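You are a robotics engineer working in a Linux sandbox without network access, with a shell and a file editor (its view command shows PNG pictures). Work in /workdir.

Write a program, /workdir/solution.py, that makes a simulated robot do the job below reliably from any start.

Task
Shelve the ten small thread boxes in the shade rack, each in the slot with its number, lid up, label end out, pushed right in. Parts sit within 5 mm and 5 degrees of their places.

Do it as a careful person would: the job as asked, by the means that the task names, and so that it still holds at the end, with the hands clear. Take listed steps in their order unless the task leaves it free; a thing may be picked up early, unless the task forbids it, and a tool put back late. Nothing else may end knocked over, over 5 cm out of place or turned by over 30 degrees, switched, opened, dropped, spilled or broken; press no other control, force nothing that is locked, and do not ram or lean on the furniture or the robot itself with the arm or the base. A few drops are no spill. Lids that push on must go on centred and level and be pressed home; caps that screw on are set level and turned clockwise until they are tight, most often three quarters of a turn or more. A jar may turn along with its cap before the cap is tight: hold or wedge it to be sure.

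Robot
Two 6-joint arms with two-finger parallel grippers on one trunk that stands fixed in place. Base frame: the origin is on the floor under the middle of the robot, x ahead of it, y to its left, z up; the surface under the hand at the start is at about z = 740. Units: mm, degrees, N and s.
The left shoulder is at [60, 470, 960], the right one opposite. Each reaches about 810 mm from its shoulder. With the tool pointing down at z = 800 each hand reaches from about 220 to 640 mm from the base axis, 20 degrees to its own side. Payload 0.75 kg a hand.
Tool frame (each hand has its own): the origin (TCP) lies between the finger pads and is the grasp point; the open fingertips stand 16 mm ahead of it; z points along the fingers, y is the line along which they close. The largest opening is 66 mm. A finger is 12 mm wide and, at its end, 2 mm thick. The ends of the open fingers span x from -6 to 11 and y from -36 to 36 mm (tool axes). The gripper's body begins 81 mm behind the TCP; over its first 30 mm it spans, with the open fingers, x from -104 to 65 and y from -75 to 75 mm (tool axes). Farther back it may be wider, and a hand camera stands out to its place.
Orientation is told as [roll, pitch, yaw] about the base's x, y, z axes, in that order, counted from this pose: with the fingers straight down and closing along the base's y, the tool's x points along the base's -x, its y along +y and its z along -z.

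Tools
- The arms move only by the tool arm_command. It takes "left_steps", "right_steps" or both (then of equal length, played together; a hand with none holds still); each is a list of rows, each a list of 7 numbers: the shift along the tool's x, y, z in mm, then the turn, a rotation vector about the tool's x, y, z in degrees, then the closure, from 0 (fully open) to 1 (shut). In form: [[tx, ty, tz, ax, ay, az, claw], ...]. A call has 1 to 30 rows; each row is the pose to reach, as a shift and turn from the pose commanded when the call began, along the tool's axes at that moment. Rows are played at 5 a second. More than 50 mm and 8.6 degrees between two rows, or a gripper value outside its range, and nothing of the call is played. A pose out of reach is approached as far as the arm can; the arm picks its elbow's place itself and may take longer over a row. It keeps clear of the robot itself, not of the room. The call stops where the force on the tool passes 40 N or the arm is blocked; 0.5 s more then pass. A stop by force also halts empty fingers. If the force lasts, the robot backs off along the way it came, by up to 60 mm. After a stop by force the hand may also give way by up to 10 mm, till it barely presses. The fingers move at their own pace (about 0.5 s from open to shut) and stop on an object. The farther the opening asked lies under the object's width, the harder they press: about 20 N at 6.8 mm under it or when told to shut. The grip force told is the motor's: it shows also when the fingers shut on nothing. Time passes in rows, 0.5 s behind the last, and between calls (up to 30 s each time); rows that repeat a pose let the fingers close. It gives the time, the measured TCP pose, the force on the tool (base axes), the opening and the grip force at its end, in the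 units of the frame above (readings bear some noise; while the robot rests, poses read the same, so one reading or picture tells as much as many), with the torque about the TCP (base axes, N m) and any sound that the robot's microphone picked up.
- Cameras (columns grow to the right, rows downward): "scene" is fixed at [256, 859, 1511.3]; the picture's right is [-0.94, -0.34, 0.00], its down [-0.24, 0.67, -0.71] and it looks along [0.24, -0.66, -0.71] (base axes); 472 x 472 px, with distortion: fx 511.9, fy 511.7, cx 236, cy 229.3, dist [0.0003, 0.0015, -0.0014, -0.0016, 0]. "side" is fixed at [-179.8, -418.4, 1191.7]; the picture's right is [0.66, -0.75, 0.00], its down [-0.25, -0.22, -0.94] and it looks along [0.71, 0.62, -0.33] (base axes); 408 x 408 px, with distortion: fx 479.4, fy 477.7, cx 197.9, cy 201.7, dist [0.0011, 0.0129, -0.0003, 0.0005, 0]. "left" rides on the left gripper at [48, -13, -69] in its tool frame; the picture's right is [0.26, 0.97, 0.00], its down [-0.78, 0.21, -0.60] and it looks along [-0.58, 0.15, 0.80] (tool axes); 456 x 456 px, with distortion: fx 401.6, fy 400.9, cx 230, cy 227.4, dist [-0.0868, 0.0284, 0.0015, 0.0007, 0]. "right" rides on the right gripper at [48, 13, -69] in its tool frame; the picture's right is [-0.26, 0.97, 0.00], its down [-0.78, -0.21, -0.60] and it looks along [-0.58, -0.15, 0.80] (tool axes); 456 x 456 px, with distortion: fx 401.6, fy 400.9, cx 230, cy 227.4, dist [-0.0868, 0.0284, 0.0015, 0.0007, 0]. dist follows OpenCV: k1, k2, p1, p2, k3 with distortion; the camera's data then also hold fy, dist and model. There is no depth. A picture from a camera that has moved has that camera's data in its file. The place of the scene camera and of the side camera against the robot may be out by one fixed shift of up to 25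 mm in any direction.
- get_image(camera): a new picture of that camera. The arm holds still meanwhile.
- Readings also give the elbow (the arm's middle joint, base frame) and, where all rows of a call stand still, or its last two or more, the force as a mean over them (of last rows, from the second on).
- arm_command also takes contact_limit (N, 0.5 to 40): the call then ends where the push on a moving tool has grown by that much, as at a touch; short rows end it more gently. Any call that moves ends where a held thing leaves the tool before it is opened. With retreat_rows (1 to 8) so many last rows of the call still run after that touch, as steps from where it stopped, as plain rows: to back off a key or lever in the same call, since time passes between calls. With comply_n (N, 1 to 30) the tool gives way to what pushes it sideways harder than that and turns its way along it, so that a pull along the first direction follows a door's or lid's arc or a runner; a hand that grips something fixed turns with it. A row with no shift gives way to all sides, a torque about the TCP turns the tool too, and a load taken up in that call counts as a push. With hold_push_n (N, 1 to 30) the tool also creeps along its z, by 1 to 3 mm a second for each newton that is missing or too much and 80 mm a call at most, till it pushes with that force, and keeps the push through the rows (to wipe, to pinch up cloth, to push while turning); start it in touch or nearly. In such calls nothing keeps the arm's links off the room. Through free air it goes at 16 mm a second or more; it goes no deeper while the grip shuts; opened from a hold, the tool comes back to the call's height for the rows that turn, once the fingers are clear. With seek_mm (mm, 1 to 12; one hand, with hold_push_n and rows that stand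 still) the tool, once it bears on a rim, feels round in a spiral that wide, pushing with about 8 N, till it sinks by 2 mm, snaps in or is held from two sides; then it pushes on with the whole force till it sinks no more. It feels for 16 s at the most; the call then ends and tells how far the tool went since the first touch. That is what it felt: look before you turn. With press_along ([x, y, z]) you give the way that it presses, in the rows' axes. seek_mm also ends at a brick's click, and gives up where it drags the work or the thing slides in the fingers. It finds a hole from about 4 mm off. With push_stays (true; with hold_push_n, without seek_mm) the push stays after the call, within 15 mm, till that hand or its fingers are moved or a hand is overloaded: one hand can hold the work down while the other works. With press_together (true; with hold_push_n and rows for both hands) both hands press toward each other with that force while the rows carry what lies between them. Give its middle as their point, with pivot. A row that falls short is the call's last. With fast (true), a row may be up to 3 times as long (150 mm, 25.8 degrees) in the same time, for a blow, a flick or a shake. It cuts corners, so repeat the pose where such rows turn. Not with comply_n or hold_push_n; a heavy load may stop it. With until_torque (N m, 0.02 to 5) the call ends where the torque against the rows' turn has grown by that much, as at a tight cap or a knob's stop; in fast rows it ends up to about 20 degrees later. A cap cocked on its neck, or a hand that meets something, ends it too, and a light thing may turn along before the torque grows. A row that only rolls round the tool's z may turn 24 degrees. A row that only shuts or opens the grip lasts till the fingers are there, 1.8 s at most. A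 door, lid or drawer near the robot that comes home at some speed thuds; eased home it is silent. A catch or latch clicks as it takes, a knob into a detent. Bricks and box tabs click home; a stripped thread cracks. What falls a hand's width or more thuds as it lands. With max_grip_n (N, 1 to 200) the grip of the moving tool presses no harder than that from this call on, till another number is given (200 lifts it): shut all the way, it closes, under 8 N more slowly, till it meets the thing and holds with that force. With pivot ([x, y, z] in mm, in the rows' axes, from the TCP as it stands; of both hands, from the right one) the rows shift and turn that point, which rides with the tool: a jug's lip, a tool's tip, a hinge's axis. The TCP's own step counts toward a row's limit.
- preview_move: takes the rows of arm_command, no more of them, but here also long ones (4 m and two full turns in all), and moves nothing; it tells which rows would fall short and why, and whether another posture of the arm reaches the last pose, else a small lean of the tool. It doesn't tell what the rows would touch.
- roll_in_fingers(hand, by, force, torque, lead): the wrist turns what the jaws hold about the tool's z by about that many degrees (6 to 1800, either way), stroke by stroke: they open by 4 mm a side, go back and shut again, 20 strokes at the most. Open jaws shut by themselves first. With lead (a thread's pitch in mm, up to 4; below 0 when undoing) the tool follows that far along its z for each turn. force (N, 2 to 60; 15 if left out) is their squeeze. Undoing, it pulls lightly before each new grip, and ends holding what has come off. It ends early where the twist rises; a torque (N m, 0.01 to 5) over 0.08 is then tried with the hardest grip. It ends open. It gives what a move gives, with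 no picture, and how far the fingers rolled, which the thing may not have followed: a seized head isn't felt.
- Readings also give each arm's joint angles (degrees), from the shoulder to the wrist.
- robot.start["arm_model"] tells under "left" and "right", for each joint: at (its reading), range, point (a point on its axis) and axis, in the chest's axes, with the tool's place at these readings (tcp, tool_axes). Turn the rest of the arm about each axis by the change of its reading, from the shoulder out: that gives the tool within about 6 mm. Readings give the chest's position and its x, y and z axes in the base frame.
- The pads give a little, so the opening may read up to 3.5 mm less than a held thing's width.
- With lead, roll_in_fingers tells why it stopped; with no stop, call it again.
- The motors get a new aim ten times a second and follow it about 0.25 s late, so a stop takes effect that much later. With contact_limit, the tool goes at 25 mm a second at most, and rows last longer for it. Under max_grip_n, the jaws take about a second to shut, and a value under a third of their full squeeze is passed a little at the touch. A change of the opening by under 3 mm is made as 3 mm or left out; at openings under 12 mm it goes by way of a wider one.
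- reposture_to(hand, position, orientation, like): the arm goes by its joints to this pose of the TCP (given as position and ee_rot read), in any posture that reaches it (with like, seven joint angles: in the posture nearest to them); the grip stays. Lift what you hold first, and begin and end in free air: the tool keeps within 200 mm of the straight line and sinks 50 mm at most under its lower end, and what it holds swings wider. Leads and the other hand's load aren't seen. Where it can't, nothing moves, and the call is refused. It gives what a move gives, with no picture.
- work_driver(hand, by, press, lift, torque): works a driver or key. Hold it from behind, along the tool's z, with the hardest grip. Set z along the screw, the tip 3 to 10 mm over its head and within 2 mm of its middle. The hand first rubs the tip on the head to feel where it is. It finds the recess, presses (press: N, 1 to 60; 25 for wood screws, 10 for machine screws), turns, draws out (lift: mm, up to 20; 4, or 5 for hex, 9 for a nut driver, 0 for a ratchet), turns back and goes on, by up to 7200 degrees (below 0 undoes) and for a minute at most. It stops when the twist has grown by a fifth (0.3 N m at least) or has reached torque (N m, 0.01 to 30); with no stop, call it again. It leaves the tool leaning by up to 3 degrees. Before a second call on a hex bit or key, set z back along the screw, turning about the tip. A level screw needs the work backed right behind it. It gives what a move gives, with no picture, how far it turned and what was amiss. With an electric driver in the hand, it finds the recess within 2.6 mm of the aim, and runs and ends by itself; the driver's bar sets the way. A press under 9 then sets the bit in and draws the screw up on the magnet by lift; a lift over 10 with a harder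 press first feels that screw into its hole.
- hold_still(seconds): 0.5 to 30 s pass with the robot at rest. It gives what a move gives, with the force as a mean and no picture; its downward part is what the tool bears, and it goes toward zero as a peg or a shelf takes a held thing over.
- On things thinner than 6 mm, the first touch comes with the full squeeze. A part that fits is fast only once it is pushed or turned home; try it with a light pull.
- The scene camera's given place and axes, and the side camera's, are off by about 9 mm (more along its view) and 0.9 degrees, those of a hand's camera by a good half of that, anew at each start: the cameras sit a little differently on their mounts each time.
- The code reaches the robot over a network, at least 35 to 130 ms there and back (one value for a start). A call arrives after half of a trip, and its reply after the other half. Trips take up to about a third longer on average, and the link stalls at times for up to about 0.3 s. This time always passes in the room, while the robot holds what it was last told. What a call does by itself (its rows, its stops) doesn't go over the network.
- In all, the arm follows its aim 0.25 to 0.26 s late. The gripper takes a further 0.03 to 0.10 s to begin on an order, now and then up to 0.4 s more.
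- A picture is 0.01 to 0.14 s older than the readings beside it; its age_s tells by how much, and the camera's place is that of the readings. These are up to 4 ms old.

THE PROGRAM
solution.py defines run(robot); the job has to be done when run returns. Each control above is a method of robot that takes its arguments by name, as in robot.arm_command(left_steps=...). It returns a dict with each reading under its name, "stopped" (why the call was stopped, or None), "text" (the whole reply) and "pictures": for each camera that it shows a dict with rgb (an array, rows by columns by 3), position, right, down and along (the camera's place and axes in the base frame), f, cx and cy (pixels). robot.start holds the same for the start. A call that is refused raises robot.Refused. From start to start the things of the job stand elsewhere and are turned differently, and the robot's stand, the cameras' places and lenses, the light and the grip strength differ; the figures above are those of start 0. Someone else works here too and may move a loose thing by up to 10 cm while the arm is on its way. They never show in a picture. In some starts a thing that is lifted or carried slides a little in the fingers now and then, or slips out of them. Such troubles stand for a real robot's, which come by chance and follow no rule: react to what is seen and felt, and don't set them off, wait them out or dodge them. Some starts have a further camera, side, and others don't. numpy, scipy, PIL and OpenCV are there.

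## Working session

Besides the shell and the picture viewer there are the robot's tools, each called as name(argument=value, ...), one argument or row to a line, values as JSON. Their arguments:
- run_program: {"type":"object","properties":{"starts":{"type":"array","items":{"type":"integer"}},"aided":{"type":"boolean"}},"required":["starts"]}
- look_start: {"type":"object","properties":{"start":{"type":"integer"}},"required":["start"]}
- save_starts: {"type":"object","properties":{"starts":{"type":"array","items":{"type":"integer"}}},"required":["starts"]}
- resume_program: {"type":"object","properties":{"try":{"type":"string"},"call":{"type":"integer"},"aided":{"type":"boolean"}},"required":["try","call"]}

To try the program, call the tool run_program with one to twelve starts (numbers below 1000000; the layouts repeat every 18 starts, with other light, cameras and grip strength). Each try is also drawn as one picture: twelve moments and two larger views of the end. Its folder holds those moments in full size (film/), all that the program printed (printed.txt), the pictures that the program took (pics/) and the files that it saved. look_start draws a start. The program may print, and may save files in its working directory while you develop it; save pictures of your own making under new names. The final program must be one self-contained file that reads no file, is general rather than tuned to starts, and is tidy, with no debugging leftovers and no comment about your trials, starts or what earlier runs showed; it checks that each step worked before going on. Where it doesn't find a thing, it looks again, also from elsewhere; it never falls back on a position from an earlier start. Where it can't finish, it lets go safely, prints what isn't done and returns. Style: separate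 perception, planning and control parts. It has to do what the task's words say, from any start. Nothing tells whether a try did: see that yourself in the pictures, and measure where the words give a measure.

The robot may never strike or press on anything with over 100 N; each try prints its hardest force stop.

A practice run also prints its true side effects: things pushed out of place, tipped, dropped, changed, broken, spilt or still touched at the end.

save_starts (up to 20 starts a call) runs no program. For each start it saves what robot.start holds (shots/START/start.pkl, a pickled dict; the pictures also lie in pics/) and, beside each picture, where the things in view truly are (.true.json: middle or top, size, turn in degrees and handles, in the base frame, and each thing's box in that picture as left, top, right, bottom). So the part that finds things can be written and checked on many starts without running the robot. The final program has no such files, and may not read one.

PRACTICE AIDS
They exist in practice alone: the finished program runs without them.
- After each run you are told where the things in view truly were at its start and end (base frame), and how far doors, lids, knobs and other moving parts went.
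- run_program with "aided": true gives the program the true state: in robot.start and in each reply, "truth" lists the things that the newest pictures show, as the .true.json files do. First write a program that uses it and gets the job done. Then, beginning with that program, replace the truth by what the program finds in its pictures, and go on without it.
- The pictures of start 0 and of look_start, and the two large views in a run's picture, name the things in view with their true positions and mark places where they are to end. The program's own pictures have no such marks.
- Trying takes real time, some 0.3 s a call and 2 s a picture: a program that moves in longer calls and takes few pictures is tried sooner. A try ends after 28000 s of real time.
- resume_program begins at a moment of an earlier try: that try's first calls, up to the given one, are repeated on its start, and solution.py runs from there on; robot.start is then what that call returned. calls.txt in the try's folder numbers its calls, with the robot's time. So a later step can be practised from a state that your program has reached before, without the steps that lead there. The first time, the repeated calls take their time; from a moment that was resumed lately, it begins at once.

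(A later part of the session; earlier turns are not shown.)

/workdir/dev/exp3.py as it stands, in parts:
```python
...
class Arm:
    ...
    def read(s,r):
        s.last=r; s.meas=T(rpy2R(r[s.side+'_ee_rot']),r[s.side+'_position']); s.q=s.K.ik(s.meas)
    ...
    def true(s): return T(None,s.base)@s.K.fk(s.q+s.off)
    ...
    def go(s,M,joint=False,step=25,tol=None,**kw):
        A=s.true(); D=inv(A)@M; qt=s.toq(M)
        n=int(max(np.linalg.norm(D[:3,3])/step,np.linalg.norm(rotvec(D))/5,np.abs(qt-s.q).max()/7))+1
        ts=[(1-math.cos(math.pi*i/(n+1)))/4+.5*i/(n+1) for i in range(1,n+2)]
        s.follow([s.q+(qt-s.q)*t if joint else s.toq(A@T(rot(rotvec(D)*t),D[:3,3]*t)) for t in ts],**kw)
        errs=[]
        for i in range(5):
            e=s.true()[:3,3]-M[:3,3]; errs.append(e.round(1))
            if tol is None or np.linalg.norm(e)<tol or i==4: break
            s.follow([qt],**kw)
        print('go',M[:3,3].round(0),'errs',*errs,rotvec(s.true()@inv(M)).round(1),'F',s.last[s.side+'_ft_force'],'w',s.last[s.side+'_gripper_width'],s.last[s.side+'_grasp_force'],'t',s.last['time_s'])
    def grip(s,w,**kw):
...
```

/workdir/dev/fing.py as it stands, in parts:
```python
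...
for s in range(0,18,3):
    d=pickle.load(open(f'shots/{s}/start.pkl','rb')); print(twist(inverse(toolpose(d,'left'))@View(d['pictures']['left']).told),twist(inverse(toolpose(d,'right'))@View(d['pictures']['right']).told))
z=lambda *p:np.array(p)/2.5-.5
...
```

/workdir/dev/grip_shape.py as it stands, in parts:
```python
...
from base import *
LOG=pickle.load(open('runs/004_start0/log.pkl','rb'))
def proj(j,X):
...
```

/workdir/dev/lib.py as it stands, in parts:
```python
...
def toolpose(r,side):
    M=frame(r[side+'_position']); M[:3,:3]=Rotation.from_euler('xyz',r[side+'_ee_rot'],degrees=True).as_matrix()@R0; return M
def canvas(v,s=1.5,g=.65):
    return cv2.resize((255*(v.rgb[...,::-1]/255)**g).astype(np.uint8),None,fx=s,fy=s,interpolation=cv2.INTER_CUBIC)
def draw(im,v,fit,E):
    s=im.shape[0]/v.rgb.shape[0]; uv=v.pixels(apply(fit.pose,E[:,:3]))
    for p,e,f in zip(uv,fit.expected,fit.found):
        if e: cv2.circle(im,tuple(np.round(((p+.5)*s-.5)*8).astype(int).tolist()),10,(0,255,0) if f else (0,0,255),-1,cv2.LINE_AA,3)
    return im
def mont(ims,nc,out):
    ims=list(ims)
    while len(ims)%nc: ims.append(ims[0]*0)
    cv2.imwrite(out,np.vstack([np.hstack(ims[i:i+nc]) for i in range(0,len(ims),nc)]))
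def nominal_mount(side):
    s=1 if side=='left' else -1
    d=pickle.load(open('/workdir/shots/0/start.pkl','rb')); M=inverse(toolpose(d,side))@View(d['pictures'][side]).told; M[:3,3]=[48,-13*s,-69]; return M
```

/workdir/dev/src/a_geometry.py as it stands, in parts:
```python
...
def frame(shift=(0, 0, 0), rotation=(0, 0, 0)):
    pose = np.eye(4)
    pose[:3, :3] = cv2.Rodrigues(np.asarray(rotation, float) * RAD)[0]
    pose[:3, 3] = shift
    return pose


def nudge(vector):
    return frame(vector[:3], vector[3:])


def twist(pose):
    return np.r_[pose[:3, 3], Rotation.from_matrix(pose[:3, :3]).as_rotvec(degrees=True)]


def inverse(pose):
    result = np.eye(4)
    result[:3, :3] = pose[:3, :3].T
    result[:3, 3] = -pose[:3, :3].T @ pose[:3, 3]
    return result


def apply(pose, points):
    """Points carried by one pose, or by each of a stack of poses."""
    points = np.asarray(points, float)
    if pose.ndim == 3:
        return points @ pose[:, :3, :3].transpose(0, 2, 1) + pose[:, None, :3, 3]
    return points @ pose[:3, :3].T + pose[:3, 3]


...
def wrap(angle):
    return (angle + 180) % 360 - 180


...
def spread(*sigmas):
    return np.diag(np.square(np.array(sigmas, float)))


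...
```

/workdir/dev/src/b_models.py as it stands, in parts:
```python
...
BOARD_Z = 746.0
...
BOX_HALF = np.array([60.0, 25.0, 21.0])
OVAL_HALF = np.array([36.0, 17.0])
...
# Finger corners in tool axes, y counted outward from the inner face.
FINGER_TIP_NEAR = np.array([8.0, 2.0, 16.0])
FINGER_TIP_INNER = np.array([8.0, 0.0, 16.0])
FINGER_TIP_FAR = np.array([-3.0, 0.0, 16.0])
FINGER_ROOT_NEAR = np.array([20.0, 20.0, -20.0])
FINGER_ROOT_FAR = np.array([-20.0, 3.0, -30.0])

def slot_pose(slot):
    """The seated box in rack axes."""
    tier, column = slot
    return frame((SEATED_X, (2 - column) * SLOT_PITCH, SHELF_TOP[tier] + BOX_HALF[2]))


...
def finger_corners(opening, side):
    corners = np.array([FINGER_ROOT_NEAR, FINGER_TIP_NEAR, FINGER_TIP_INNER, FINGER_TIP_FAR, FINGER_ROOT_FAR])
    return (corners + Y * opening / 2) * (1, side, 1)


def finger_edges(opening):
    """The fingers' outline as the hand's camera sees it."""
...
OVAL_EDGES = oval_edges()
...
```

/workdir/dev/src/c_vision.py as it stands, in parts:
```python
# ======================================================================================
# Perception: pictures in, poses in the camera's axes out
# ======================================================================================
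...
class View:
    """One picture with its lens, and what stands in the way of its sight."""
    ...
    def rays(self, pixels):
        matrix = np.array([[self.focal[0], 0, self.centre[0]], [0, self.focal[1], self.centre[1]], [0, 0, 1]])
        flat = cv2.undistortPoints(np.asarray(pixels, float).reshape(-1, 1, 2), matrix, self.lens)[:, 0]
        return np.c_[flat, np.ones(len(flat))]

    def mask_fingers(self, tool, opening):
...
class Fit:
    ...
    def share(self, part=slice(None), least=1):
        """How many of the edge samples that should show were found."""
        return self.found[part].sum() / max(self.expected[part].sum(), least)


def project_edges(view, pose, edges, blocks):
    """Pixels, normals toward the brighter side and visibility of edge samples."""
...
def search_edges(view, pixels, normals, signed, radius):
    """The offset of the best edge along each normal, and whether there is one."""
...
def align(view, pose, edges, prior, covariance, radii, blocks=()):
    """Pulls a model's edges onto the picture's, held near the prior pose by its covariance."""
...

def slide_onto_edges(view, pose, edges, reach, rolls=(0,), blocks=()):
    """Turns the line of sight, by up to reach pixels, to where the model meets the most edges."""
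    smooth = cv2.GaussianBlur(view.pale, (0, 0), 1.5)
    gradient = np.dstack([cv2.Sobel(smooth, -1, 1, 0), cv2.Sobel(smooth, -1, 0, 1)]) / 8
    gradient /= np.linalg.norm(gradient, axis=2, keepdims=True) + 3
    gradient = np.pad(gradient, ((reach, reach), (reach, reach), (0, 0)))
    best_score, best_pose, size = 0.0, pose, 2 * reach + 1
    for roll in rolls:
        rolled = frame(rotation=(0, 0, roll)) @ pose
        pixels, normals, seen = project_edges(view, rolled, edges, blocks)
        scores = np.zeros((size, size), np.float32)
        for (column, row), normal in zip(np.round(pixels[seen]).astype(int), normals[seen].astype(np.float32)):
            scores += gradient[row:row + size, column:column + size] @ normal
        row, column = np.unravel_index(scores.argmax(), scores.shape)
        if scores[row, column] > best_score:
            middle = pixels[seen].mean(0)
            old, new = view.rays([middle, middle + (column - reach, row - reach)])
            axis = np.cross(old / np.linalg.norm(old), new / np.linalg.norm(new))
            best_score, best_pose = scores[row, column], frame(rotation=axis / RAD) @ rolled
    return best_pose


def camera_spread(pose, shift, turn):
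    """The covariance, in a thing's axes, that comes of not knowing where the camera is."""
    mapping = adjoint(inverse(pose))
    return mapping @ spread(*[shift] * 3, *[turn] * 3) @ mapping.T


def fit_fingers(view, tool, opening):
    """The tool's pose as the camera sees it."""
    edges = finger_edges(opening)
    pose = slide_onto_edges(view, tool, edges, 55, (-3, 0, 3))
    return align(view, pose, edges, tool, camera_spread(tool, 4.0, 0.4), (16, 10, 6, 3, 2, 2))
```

View /workdir/v/a.png

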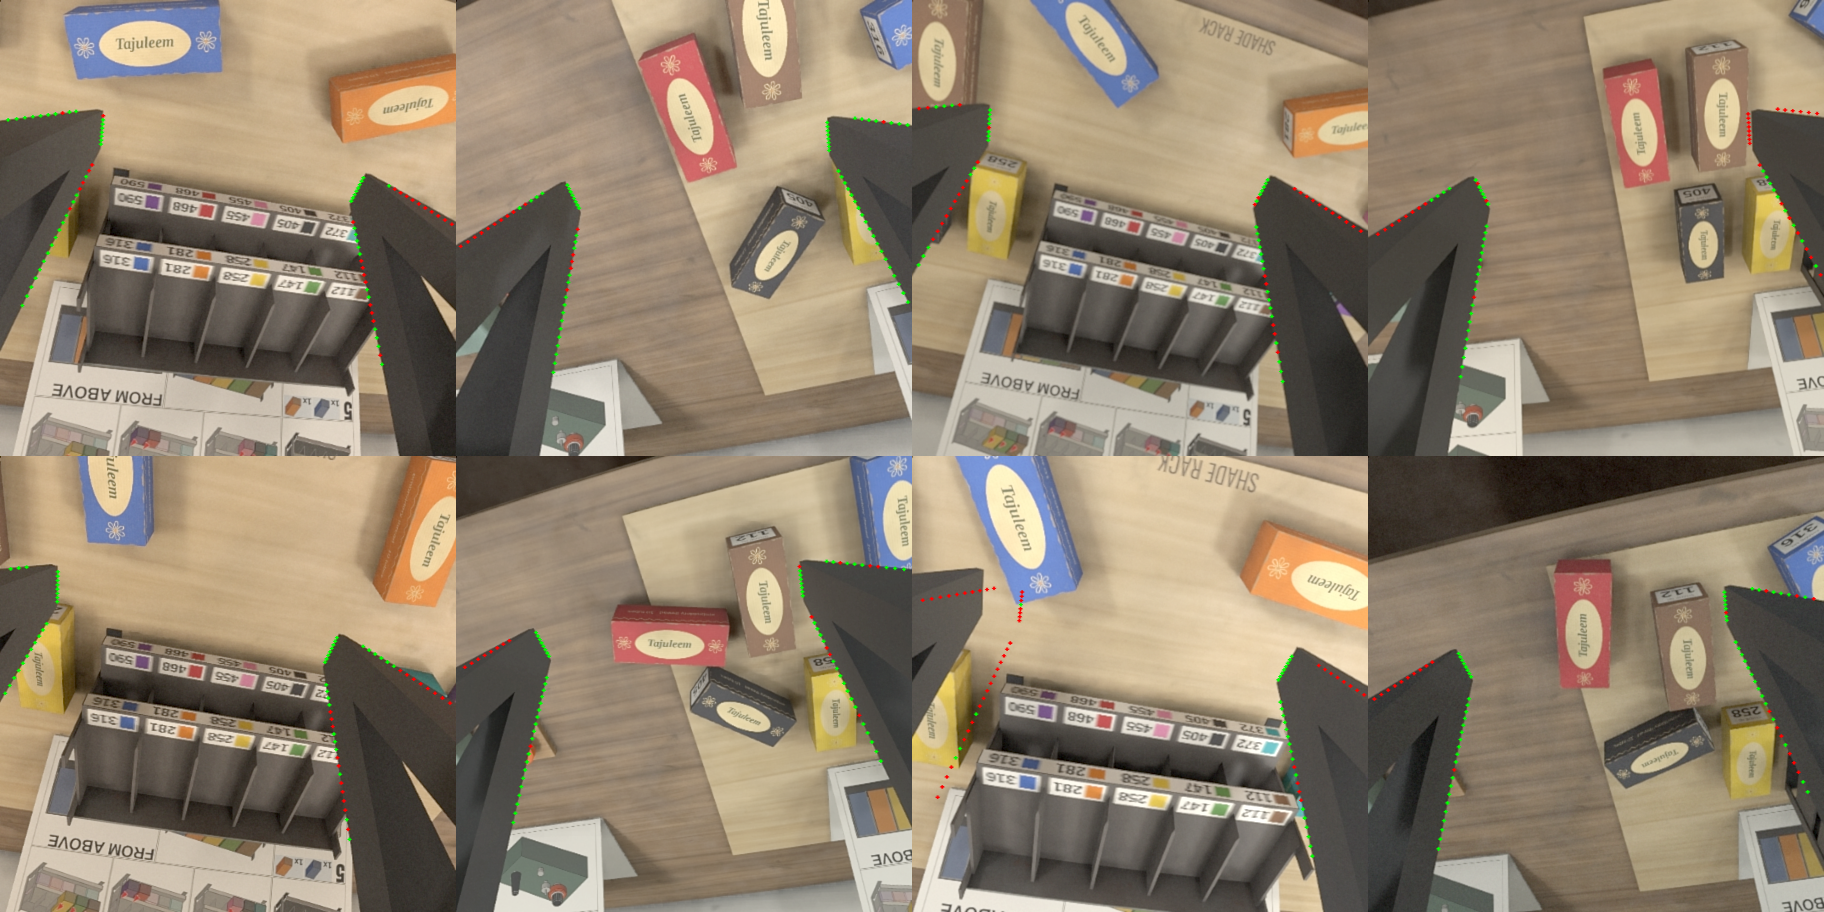

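```bash
cd /workdir; python - <<'E'
import re
s=open('dev/src/c_vision.py').read()
s=s.replace('''def slide_onto_edges(view, pose, edges, reach, rolls=(0,), blocks=()):
    """Turns the line of sight, by up to reach pixels, to where the model meets the most edges."""''','''def slide_onto_edges(view, guesses, edges, reach, blocks=()):
    """Turns the line of sight, by up to reach pixels, to where one of the guessed poses meets the most edges."""''')
s=s.replace('''    best_score, best_pose, size = 0.0, pose, 2 * reach + 1
    for roll in rolls:
        rolled = frame(rotation=(0, 0, roll)) @ pose
        pixels, normals, seen = project_edges(view, rolled, edges, blocks)''','''    best_score, best_pose, size = 0.0, guesses[0], 2 * reach + 1
    for guess in guesses:
        pixels, normals, seen = project_edges(view, guess, edges, blocks)''')
s=s.replace("frame(rotation=axis / RAD) @ rolled","frame(rotation=axis / RAD) @ guess")
s=s.replace('''    pose = slide_onto_edges(view, tool, edges, 55, (-3, 0, 3))
''','''    guesses = [frame(shift) @ tool for shift in itertools.product((-5, 0, 5), (-5, 0, 5), (-9, -6, -3, 0, 3, 6, 9))]
    pose = slide_onto_edges(view, guesses, edges, 24)
''')
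open('dev/src/c_vision.py','w').write(s)
E
cat > dev/t3.py <<'E'
import sys; sys.path.insert(0,'dev')
import lib; from lib import *
def setm(x):
    lib.FINGER_TIP_NEAR[:]=[x[0],x[6],16]; lib.FINGER_TIP_INNER[:]=[x[0],0,16]; lib.FINGER_TIP_FAR[:]=[x[1],0,16]; lib.FINGER_ROOT_NEAR[:]=[x[2],x[3],-20]; lib.FINGER_ROOT_FAR[:]=[x[4],x[5],-30]
x=np.array([7.4,-2.4,10.7,27.4,-17.2,3.7,2.]); setm(x)
D=[]
for s in range(18):
  for side in ('left','right'):
    d=pickle.load(open(f'shots/{s}/start.pkl','rb')); D.append((View(d['pictures'][side]),nominal_mount(side),d[side+'_gripper_width'],(s,side)))
LOG=pickle.load(open('runs/004_start0/log.pkl','rb')); w=66
for e in LOG:
    if 'left_gripper_width' in e['reply']: w=e['reply']['left_gripper_width']
    if e['kind']=='pic' and 'left' in e['reply']['pictures']: print(w); D.append((View(e['reply']['pictures']['left']),nominal_mount('left'),w,(0,'left')))
keys=sorted(set(d[3] for d in D))
for it in range(3):
    obs=[]; m0={}
    for v,mt,w,k in D:
        f=fit_fingers(v,inverse(mt),w); E=finger_edges(w); px,n,seen=project_edges(v,f.pose,E,()); off,clear=search_edges(v,px,n,E[:,15]>0,4); ok=seen&clear
        if f.share()>.45:
            obs.append((v,mt,w,k,ok,v.rays((px+off[:,None]*n)[ok]))); m0.setdefault(k,twist(inverse(mt)@inverse(f.pose)))
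    ks=list(m0); print(len(obs),len(D))
    def res(p):
        setm(p[:7]); o=[]
        for v,mt,w,k,ok,r in obs:
            i=ks.index(k); tool=inverse(mt@nudge(p[7+6*i:13+6*i])); E=finger_edges(w)[ok]; N=np.cross(apply(tool,E[:,:3]),E[:,6:9]@tool[:3,:3].T)
            o.append(400*(N*r).sum(1)/np.linalg.norm(N,axis=1))
        return np.r_[np.concatenate(o),(p[7:].reshape(-1,6)/[3,3,3,.35,.35,.35]).ravel()*.5]
    s=least_squares(res,np.r_[x,np.ravel([m0[k] for k in ks])],loss='soft_l1',f_scale=.7,max_nfev=15); x=s.x[:7]; setm(x); P=s.x[7:].reshape(-1,6)
    print(x,np.median(np.abs(s.fun)),P.mean(0),P.std(0))
ims=[]
for v,mt,w,k in D:
    f=fit_fingers(v,inverse(mt),w); print(k,w,'%.2f'%f.share(),inverse(f.pose)[:3,3]-mt[:3,3],twist(inverse(mt)@inverse(f.pose))[3:]); ims.append((f.share(),draw(canvas(v,1),v,f,finger_edges(w))))
ims.sort(key=lambda t:t[0]); mont([i for _,i in ims[:8]],4,'v/a.png')
E
time python dev/t3.py
```

```text
0.0
32.9
58.8
36 39
[  8.71  -1.2   15.95  17.75 -17.13   4.31   2.23] 0.09363947916087494 [ 1.31  0.51  0.52 -0.03  0.07  0.02] [3.38 3.   4.4  0.31 0.3  0.38]
37 39
[  9.55  -0.27  17.01  17.5  -16.31   4.35   2.39] 0.08282808198991759 [ 1.35 -0.23  0.48 -0.04  0.06  0.02] [3.4  2.96 4.8  0.33 0.33 0.38]
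38 39
[  9.63  -0.21  17.1   17.48 -16.25   4.37   2.39] 0.08762079342614207 [ 1.35 -0.28  0.39 -0.04  0.05  0.01] [3.35 2.96 4.43 0.33 0.32 0.39]
(0, 'left') 65.9 0.89 [ 1.4  -0.17 -4.11] [-0.35 -0.01  0.44]
(0, 'right') 65.9 0.96 [ 3.2  -2.75 -3.89] [ 0.08 -0.14  0.13]
(1, 'left') 66.0 0.78 [-0.78  4.88  0.73] [ 0.05 -0.14 -0.46]
(1, 'right') 66.0 0.84 [ 1.21 -4.35  0.46] [-0.59  0.08 -0.28]
(2, 'left') 66.0 0.79 [1.14 7.93 1.07] [-0.13  0.42 -0.05]
(2, 'right') 66.0 0.93 [-1.7   4.17 -2.83] [-0.09 -0.43 -0.12]
(3, 'left') 65.9 0.57 [-1.54  3.98  5.87] [-0.1  -0.    0.56]
(3, 'right') 65.9 0.88 [3.23 1.42 0.16] [ 0.18  0.19 -0.36]
(4, 'left') 66.0 0.88 [-0.54  1.84  0.94] [-0.41  0.28 -0.39]
(4, 'right') 66.0 0.91 [-3.04 -0.33 -4.1 ] [ 0.08 -0.28 -0.19]
(5, 'left') 65.9 0.75 [-6.19  9.67  2.38] [-0.06  0.22  0.32]
(5, 'right') 65.9 0.94 [ 7.2  -1.31 -5.75] [ 0.45 -0.09  0.28]
(6, 'left') 65.9 0.86 [ 2.84 -1.83  4.42] [ 0.23  0.19 -0.56]
(6, 'right') 65.9 0.92 [-4.01  5.65  0.66] [-0.37  0.28  0.26]
(7, 'left') 65.9 0.78 [-2.14  4.43  6.21] [ 0.35  0.82 -0.41]
(7, 'right') 65.9 0.91 [-5.99  2.46  1.68] [0.15 0.07 0.15]
(8, 'left') 66.0 0.69 [ 5.69  4.82 -5.38] [-0.02  0.18  0.13]
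(8, 'right') 66.0 0.94 [ 0.63  0.63 -0.97] [ 0.26 -0.36  0.37]
(9, 'left') 65.9 0.91 [1.05 2.85 0.47] [ 0.17  0.32 -1.07]
(9, 'right') 65.9 0.98 [ 3.96 -2.55 -7.23] [ 0.04 -0.29 -0.31]
(10, 'left') 66.0 0.50 [-4.69  2.16  3.28] [ 0.04 -0.04 -0.56]
(10, 'right') 66.0 0.92 [-0.47 -2.29  2.57] [ 0.1  -0.6  -0.02]
(11, 'left') 66.0 0.77 [ 0.58 -5.74  7.05] [ 0.42  0.05 -0.06]
(11, 'right') 66.0 0.93 [-2.86 -0.43  0.24] [-0.37 -0.17  0.67]
(12, 'left') 66.0 0.93 [-3.8   2.76 -2.64] [-0.04  0.24  0.05]
(12, 'right') 66.0 0.83 [ 4.67  0.64 -2.18] [0.39 0.03 0.24]
(13, 'left') 66.0 0.97 [2.66 2.13 3.13] [ 0.14  0.31 -0.12]
(13, 'right') 66.0 0.90 [1.77 4.83 0.07] [0.03 0.25 0.2 ]
(14, 'left') 65.9 0.74 [1.13 5.72 5.95] [-0.18 -0.03  0.62]
(14, 'right') 65.9 0.83 [ 1.25  1.35 -1.12] [-0.1   0.08  0.27]
(15, 'left') 66.0 0.73 [-3.4  -1.89  4.69] [-0.24  0.35 -0.  ]
(15, 'right') 66.0 0.95 [-1.77  2.74  3.06] [-0.2   0.48  0.15]
(16, 'left') 65.9 0.88 [ 4.56 -2.24 -9.9 ] [-0.06 -0.09 -0.25]
(16, 'right') 65.9 0.97 [3.75 2.77 8.17] [-0.06  0.03  0.23]
(17, 'left') 65.9 0.85 [-5.9   0.75  2.39] [-0.6   0.02 -0.36]
(17, 'right') 65.9 0.92 [3.03 0.51 1.54] [ 0.09 -0.06  0.57]
(0, 'left') 0.0 0.42 [-0.3   0.   -0.05] [0.04 0.09 0.14]
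(0, 'left') 32.9 0.89 [ 1.23 -0.26 -4.08] [-0.23  0.06  0.43]
(0, 'left') 58.8 0.82 [ 1.28 -0.16 -4.01] [-0.3   0.    0.44]
real	0m45.334s
user	0m48.823s
sys	0m0.421s
```

View /workdir/v/a.png

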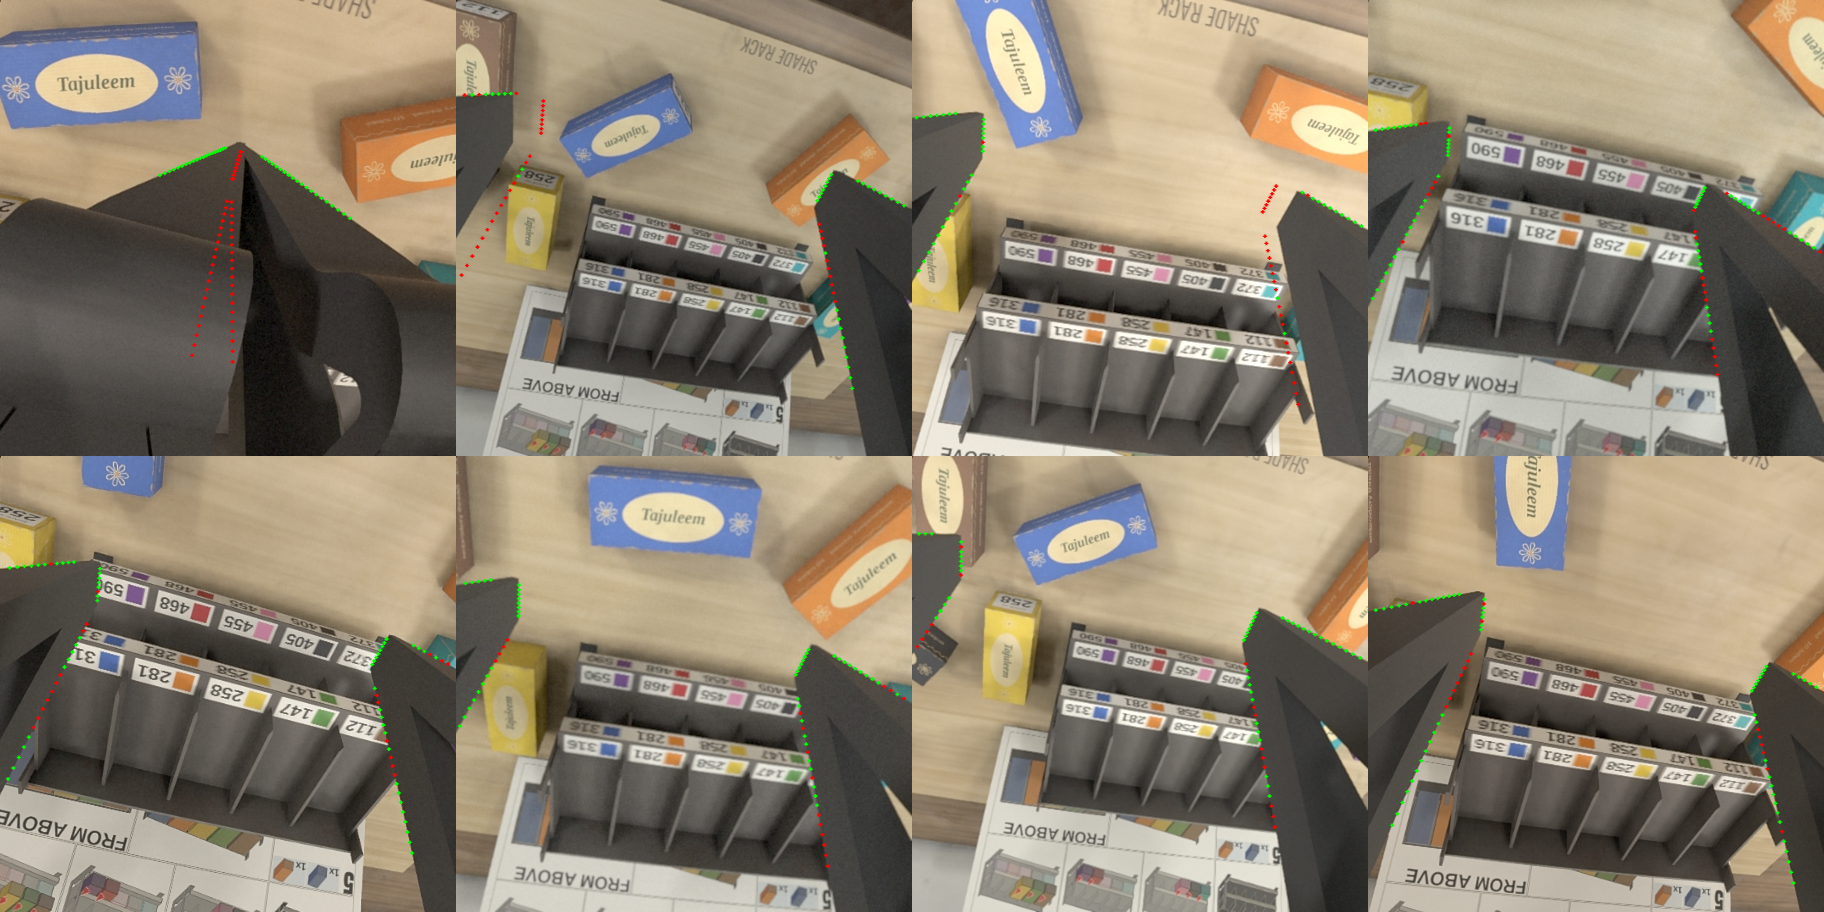

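```bash
cd /workdir; python - <<'E'
s=open('dev/src/b_models.py').read()
a=s.index('FINGER_TIP_NEAR = '); b=s.index('def slot_pose')
s=s[:a]+'''FINGER_CORNERS = np.array([[16.7, 17.5, -20], [9.2, 2.4, 16], [9.2, 0, 16], [-0.65, 0, 16], [-16.7, 4.4, -30]])


'''+s[b:]
s=s.replace('''    corners = np.array([FINGER_ROOT_NEAR, FINGER_TIP_NEAR, FINGER_TIP_INNER, FINGER_TIP_FAR, FINGER_ROOT_FAR])
    return (corners + Y * opening / 2) * (1, side, 1)''','''    return (FINGER_CORNERS + Y * opening / 2) * (1, side, 1)''')
open('dev/src/b_models.py','w').write(s)
s=open('dev/src/c_vision.py').read()
s=s.replace("itertools.product((-5, 0, 5), (-5, 0, 5), (-9, -6, -3, 0, 3, 6, 9))]","itertools.product((-7, 0, 7), (-7, 0, 7), np.arange(-15, 16, 2.5))]")
s=s.replace("camera_spread(tool, 4.0, 0.4), (16, 10, 6, 3, 2, 2))","camera_spread(tool, 5.0, 0.4), (12, 8, 5, 3, 2, 2))")
s+='''def find_ovals(view, camera):
    """Rough poses, in the base frame, of the boxes whose lid shows its whole oval."""
    smooth = cv2.GaussianBlur(view.pale, (0, 0), 0.7)
    poses = []
    for level in np.geomspace(70, 245, 16):
        contours, _ = cv2.findContours((smooth > level).astype(np.uint8), cv2.RETR_LIST, cv2.CHAIN_APPROX_NONE)
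        for contour in contours:
            if len(contour) < 50 or cv2.contourArea(contour, oriented=True) > -150:
                continue
            pose = oval_pose(view.rays(contour) @ camera[:3, :3].T, camera[:3, 3])
            if pose is not None:
                poses.append(pose)
    groups = []
    for pose in poses:
        sight = (pose[:3, 3] - camera[:3, 3]) / gap(pose, camera)
        group = next((members for way, members in groups if np.linalg.norm(way - sight) < 0.04), None)
        groups.append((sight, [pose])) if group is None else group.append(pose)
    return [members[len(members) // 2] for _, members in groups]


def oval_pose(rays, eye):
    """The level box whose oval has this outline, if there is one."""
    if rays[:, 2].max() > -0.2:
        return None
    ground = rays[:, :2] / -rays[:, 2:]
    middle, axes, angle = cv2.fitEllipse((ground * 1000).astype(np.float32))
    middle, axes = np.array(middle) / 1000, np.array(axes) / 2000
    if not 1.65 < axes[1] / max(axes[0], 1e-6) < 2.7:
        return None
    local = (ground - middle) @ frame(rotation=(0, 0, angle))[:2, :2] / axes
    if np.quantile(np.abs(np.linalg.norm(local, axis=1) - 1), 0.9) > 0.085:
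        return None
    depth = math.sqrt(OVAL_HALF.prod() / axes.prod())
    height = eye[2] - depth - BOX_HALF[2]
    if not -45 < height - BOARD_Z < 200:
        return None
    return frame((*(eye[:2] + middle * depth), height), (0, 0, wrap(angle + 90)))


'''
open('dev/src/c_vision.py','w').write(s)
E
cat > dev/t4.py <<'E'
import sys; sys.path.insert(0,'dev')
import lib; from lib import *
import time
ims=[]; tot=0; fp=0
for s in range(18):
  for side in ('left','right'):
    d=pickle.load(open(f'shots/{s}/start.pkl','rb')); v=View(d['pictures'][side]); mt=nominal_mount(side)
    f=fit_fingers(v,inverse(mt),66); v.mask_fingers(f.pose,66)
    T=[np.array(x['centre']) for x in json.load(open(f'shots/{s}/pics/000_{side}.true.json'))['things'] if x['name'][:5]=='small']
    t=time.time(); P=find_ovals(v,v.told); t=time.time()-t
    im=canvas(v,1); o=[]
    for p in P:
        c=inverse(v.told)@p; fit=align(v,c,OVAL_EDGES,c,spread(8,8,15,4,4,4),(4,3,2)); draw(im,v,fit,OVAL_EDGES); w=v.told@fit.pose
        e=min((w[:3,3]-x for x in T),key=np.linalg.norm); o.append('%s %.2f'%(e.round(0),fit.share()))
    print(s,side,'%.2f'%f.share(),'%.2fs'%t,*o); ims.append(im)
mont([cv2.resize(i,None,fx=.62,fy=.62,interpolation=cv2.INTER_AREA) for i in ims[:24]],6,'v/a.png')
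E
time python dev/t4.py
```

```text
0 left 0.87 0.04s [ -9. -11. -12.] 1.00 [ -3. -11.   2.] 0.96
0 right 0.99 0.03s [ 2. 25. 12.] 0.98 [11. 13.  3.] 0.96
1 left 0.76 0.04s [ 2. -6.  5.] 1.00 [  1. -12.   3.] 0.98 [-2. -5.  3.] 0.96
1 right 0.85 0.03s [  1. -22.   5.] 0.98 [-2. -9.  5.] 0.98 [ 6. -9. -0.] 1.00 [ 22. -17. -12.] 0.93
2 left 0.79 0.03s [-15.   3.   5.] 1.00
2 right 0.94 0.03s [ 5. -9.  4.] 0.98 [ 6. -8.  2.] 0.96 [12. -7. -2.] 0.96 [ 5. -8.  3.] 0.96
3 left 0.90 0.04s [12.  2. 15.] 1.00 [-2. -2. 21.] 1.00
3 right 0.89 0.03s [ 10. -21.  17.] 0.98 [ 11. -13.  11.] 0.98 [ 17. -25.  14.] 0.95 [ 16. -17.   9.] 0.96
4 left 0.91 0.04s [ 5. -0.  4.] 1.00 [ 2. -2.  6.] 0.96
4 right 0.96 0.03s [-15.  13.  -3.] 1.00 [-16.  16.   2.] 0.98
5 left 0.77 0.04s [-21. -14.   1.] 1.00 [-20. -14.  -4.] 0.96 [-19. -15.   2.] 0.97
5 right 0.97 0.03s [  1.   7. -12.] 0.96
6 left 0.85 0.04s [ 8. 16.  9.] 0.96 [20. 12.  4.] 1.00
6 right 0.92 0.02s [-12.   1.  12.] 0.96 [-9.  6.  7.] 0.91
7 left 0.78 0.04s [-16.   5.   1.] 0.96 [ -9.  -0. -14.] 0.86 [-13.   8.   2.] 0.98
7 right 0.91 0.02s [-10.   8.   9.] 1.00
8 left 0.67 0.03s
8 right 0.93 0.03s [11. -6. 14.] 0.98 [14. -4.  7.] 0.96 [16. -5.  3.] 0.98
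9 left 0.93 0.04s [4. 7. 0.] 1.00 [ 5. -0. -6.] 1.00 [ 1.  6. -7.] 1.00
9 right 0.98 0.03s [ 3. -9. -8.] 0.98 [ 4. -7. -7.] 1.00 [  5.  -7. -11.] 1.00
10 left 0.51 0.03s [-23. -17.   5.] 0.98 [-26. -25.  -1.] 0.95
10 right 0.89 0.03s [ 4. 18. 18.] 1.00 [10. 11. 12.] 1.00 [13. 22.  5.] 0.87 [ 6.  9. 10.] 1.00
11 left 0.76 0.03s
11 right 0.92 0.03s [-16.   4.  -6.] 0.98 [-18.   1.   2.] 1.00 [-19.   1.  -2.] 1.00
12 left 0.89 0.03s [-6.  1.  4.] 0.98
12 right 0.86 0.03s [ -6. -22.   0.] 1.00 [  1. -27. -16.] 1.00 [ -0. -23. -18.] 0.98 [ -5. -22.  -3.] 0.96
13 left 0.93 0.04s [  2. -15.  11.] 1.00 [ 13. -14.   2.] 0.98
13 right 0.91 0.03s [0. 2. 5.] 0.98 [-1.  2.  6.] 0.98
14 left 0.76 0.04s [-4. -5.  6.] 0.98 [-10.  -5.   5.] 0.98 [ 5.  2. -1.] 0.96
14 right 0.83 0.03s [ 4. -2. 13.] 0.98 [7. 1. 7.] 1.00 [12. -1.  5.] 0.95 [ 8. -1.  4.] 0.98
15 left 0.71 0.04s
15 right 0.96 0.03s [-28.   2.   1.] 0.98
16 left 0.89 0.04s [25. -3. -5.] 1.00 [34. -9.  4.] 1.00
16 right 0.97 0.03s [ 8. 13. 23.] 1.00 [12. 10. 14.] 1.00 [10.  8. 15.] 0.96
17 left 0.86 0.04s [-11.   7.   3.] 0.95
17 right 0.94 0.03s [-15.   9.   1.] 1.00 [-14.  13.   4.] 0.91 [-13.  12.   8.] 0.95
real	0m5.846s
user	0m5.809s
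sys	0m0.221s
```

View /workdir/v/a.png

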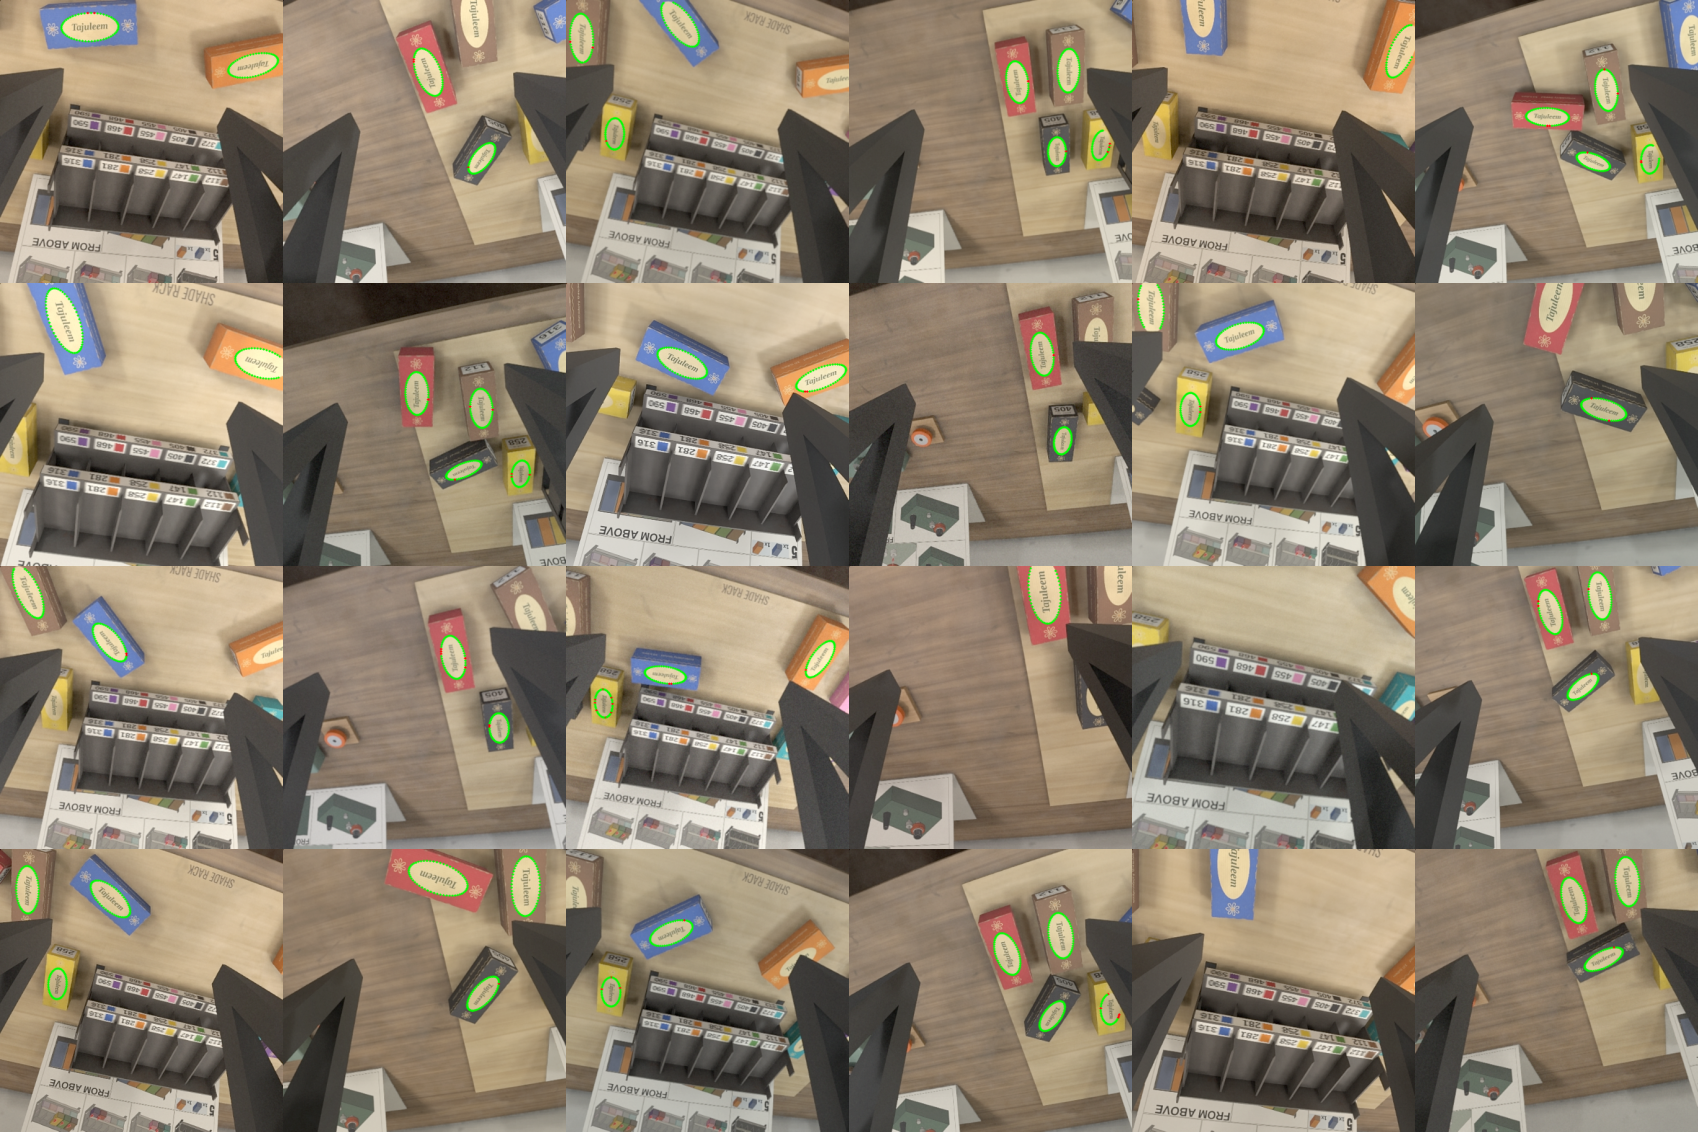

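```bash
cd /workdir; cat > dev/t5.py <<'E'
import sys; sys.path.insert(0,'dev')
import lib; from lib import *
for s in range(18):
    d=pickle.load(open(f'shots/{s}/start.pkl','rb')); print(s,*[(twist(inverse(toolpose(d,k))@View(d['pictures'][k]).told).round(1),round(d['pictures'][k]['f'])) for k in ('left','right')],d['pictures']['left']['rgb'].shape)
d=pickle.load(open(f'shots/10/start.pkl','rb')); v=View(d['pictures']['left']); tool=inverse(nominal_mount('left'))
for z in (0,-10,-15,-20,-25,10):
    t=frame((0,0,z))@tool; f=fit_fingers(v,t,66); print(z,f.share(),inverse(f.pose)[:3,3])
print(d['arm_model']['left']['range'],d['arm_model']['right']['range'])
LOG=pickle.load(open('runs/005_start0/log.pkl','rb'))
P=[e for e in LOG if e['kind']=='pic']; print([e['tag'] for e in P])
mont([canvas(View(e['reply']['pictures']['left']),1,.8) for e in P[:12]],4,'v/a.png')
E
time python dev/t5.py
```

```text
0 (array([ 48. , -13.3, -69.1, -31.2, -24.1,  72.4]), 402) (array([ 48.9,  13.9, -69. , -25.7, -33.4, 100.8]), 402) (456, 456, 3)
1 (array([ 47.3, -13.2, -69.2, -31.1, -23.9,  72.4]), 402) (array([ 49.5,  12.8, -69.2, -25.7, -33.3, 100.7]), 402) (456, 456, 3)
2 (array([ 48.4, -12.9, -69.1, -31.1, -24. ,  72.5]), 402) (array([ 46.5,  13.5, -69.1, -25.7, -33.4, 100.9]), 402) (456, 456, 3)
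3 (array([ 47.6, -12. , -69.2, -31.2, -24. ,  72.3]), 402) (array([ 47.2,  11.4, -69. , -25.7, -33.4, 100.6]), 402) (456, 456, 3)
4 (array([ 47.3, -13.4, -69. , -31.1, -23.9,  72.5]), 402) (array([ 49.1,  13.2, -69. , -25.7, -33.4, 100.8]), 402) (456, 456, 3)
5 (array([ 51.2, -12.9, -67. , -31. , -24. ,  72.5]), 402) (array([ 45.8,  13. , -69.3, -25.5, -33.4, 100.8]), 402) (456, 456, 3)
6 (array([ 47.9, -11.9, -69.3, -31.2, -24. ,  72.4]), 402) (array([ 46.4,  11.5, -69.2, -25.7, -33.4, 100.8]), 402) (456, 456, 3)
7 (array([ 47.1, -13.2, -69.2, -31.1, -24. ,  72.5]), 402) (array([ 49.3,  12.8, -69.1, -25.6, -33.4, 100.9]), 402) (456, 456, 3)
8 (array([ 48.5, -13.2, -69.2, -31.1, -24. ,  72.4]), 402) (array([ 47.6,  14.1, -69. , -25.6, -33.5, 100.8]), 402) (456, 456, 3)
9 (array([ 47.3, -13.1, -69.2, -31.1, -24. ,  72.5]), 402) (array([ 49.8,  12.4, -69. , -25.7, -33.4, 100.8]), 402) (456, 456, 3)
10 (array([ 48.1, -13.3, -69.3, -31.1, -24. ,  72.5]), 402) (array([ 48.9,  14.3, -69. , -25.7, -33.5, 100.8]), 402) (456, 456, 3)
11 (array([ 48.1, -13.2, -69.3, -31.2, -23.9,  72.4]), 402) (array([ 47.6,  14.3, -69.2, -25.6, -33.3, 100.8]), 402) (456, 456, 3)
12 (array([ 47.1, -12.2, -69.2, -31.2, -24. ,  72.4]), 402) (array([ 48.8,  10.9, -69. , -25.7, -33.3, 100.8]), 402) (456, 456, 3)
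13 (array([ 48. , -12.1, -69.3, -31.2, -24. ,  72.3]), 402) (array([ 46.6,  11.5, -68.9, -25.8, -33.4, 100.7]), 402) (456, 456, 3)
14 (array([ 48.5, -13. , -69.1, -31.1, -24.1,  72.5]), 402) (array([ 48. ,  14.3, -69.2, -25.7, -33.5, 100.8]), 402) (456, 456, 3)
15 (array([ 47.4, -12.5, -69.2, -31.2, -24. ,  72.4]), 402) (array([ 48.7,  11.2, -69.1, -25.8, -33.4, 100.8]), 402) (456, 456, 3)
16 (array([ 47.4, -12.5, -69.1, -31.2, -24.1,  72.4]), 402) (array([ 48.1,  11.5, -69.1, -25.7, -33.4, 100.7]), 402) (456, 456, 3)
17 (array([ 47.3, -13. , -69.1, -31.1, -23.9,  72.4]), 402) (array([ 49.3,  12. , -69.4, -25.6, -33.4, 100.7]), 402) (456, 456, 3)
0 0.5142857142857142 [ 42.94 -10.83 -65.68]
-10 0.5 [ 42.96 -10.79 -65.65]
-15 0.4857142857142857 [ 42.91 -10.8  -65.66]
-20 0.5 [ 42.94 -10.81 -65.63]
-25 0.8245614035087719 [ 41.16  -7.58 -58.37]
10 0.5285714285714286 [ 42.94 -10.81 -65.7 ]
[[-175.0, 175.0], [-104.0, 70.0], [0.0, 0.0], [2.0, 178.0], [-175.0, 175.0], [-105.0, 126.0], [-175.0, 175.0]] [[-175.0, 175.0], [-104.0, 70.0], [0.0, 0.0], [2.0, 178.0], [-175.0, 175.0], [-105.0, 126.0], [-175.0, 175.0]]
['high', 'hover', 'down', 'gripped', 'lifted', 'pre high', 'pre', 'apron', 'in-25', 'in0', 'in22', 'released', 'back', 'prepush', 'pushed', 'check', 'check2', 'high', 'hover', 'down', 'gripped', 'lifted', 'pre high', 'pre', 'apron', 'in-25', 'in0', 'in22', 'released', 'back', 'prepush', 'pushed', 'check', 'check2']
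real	0m1.547s
user	0m1.581s
sys	0m0.116s
```

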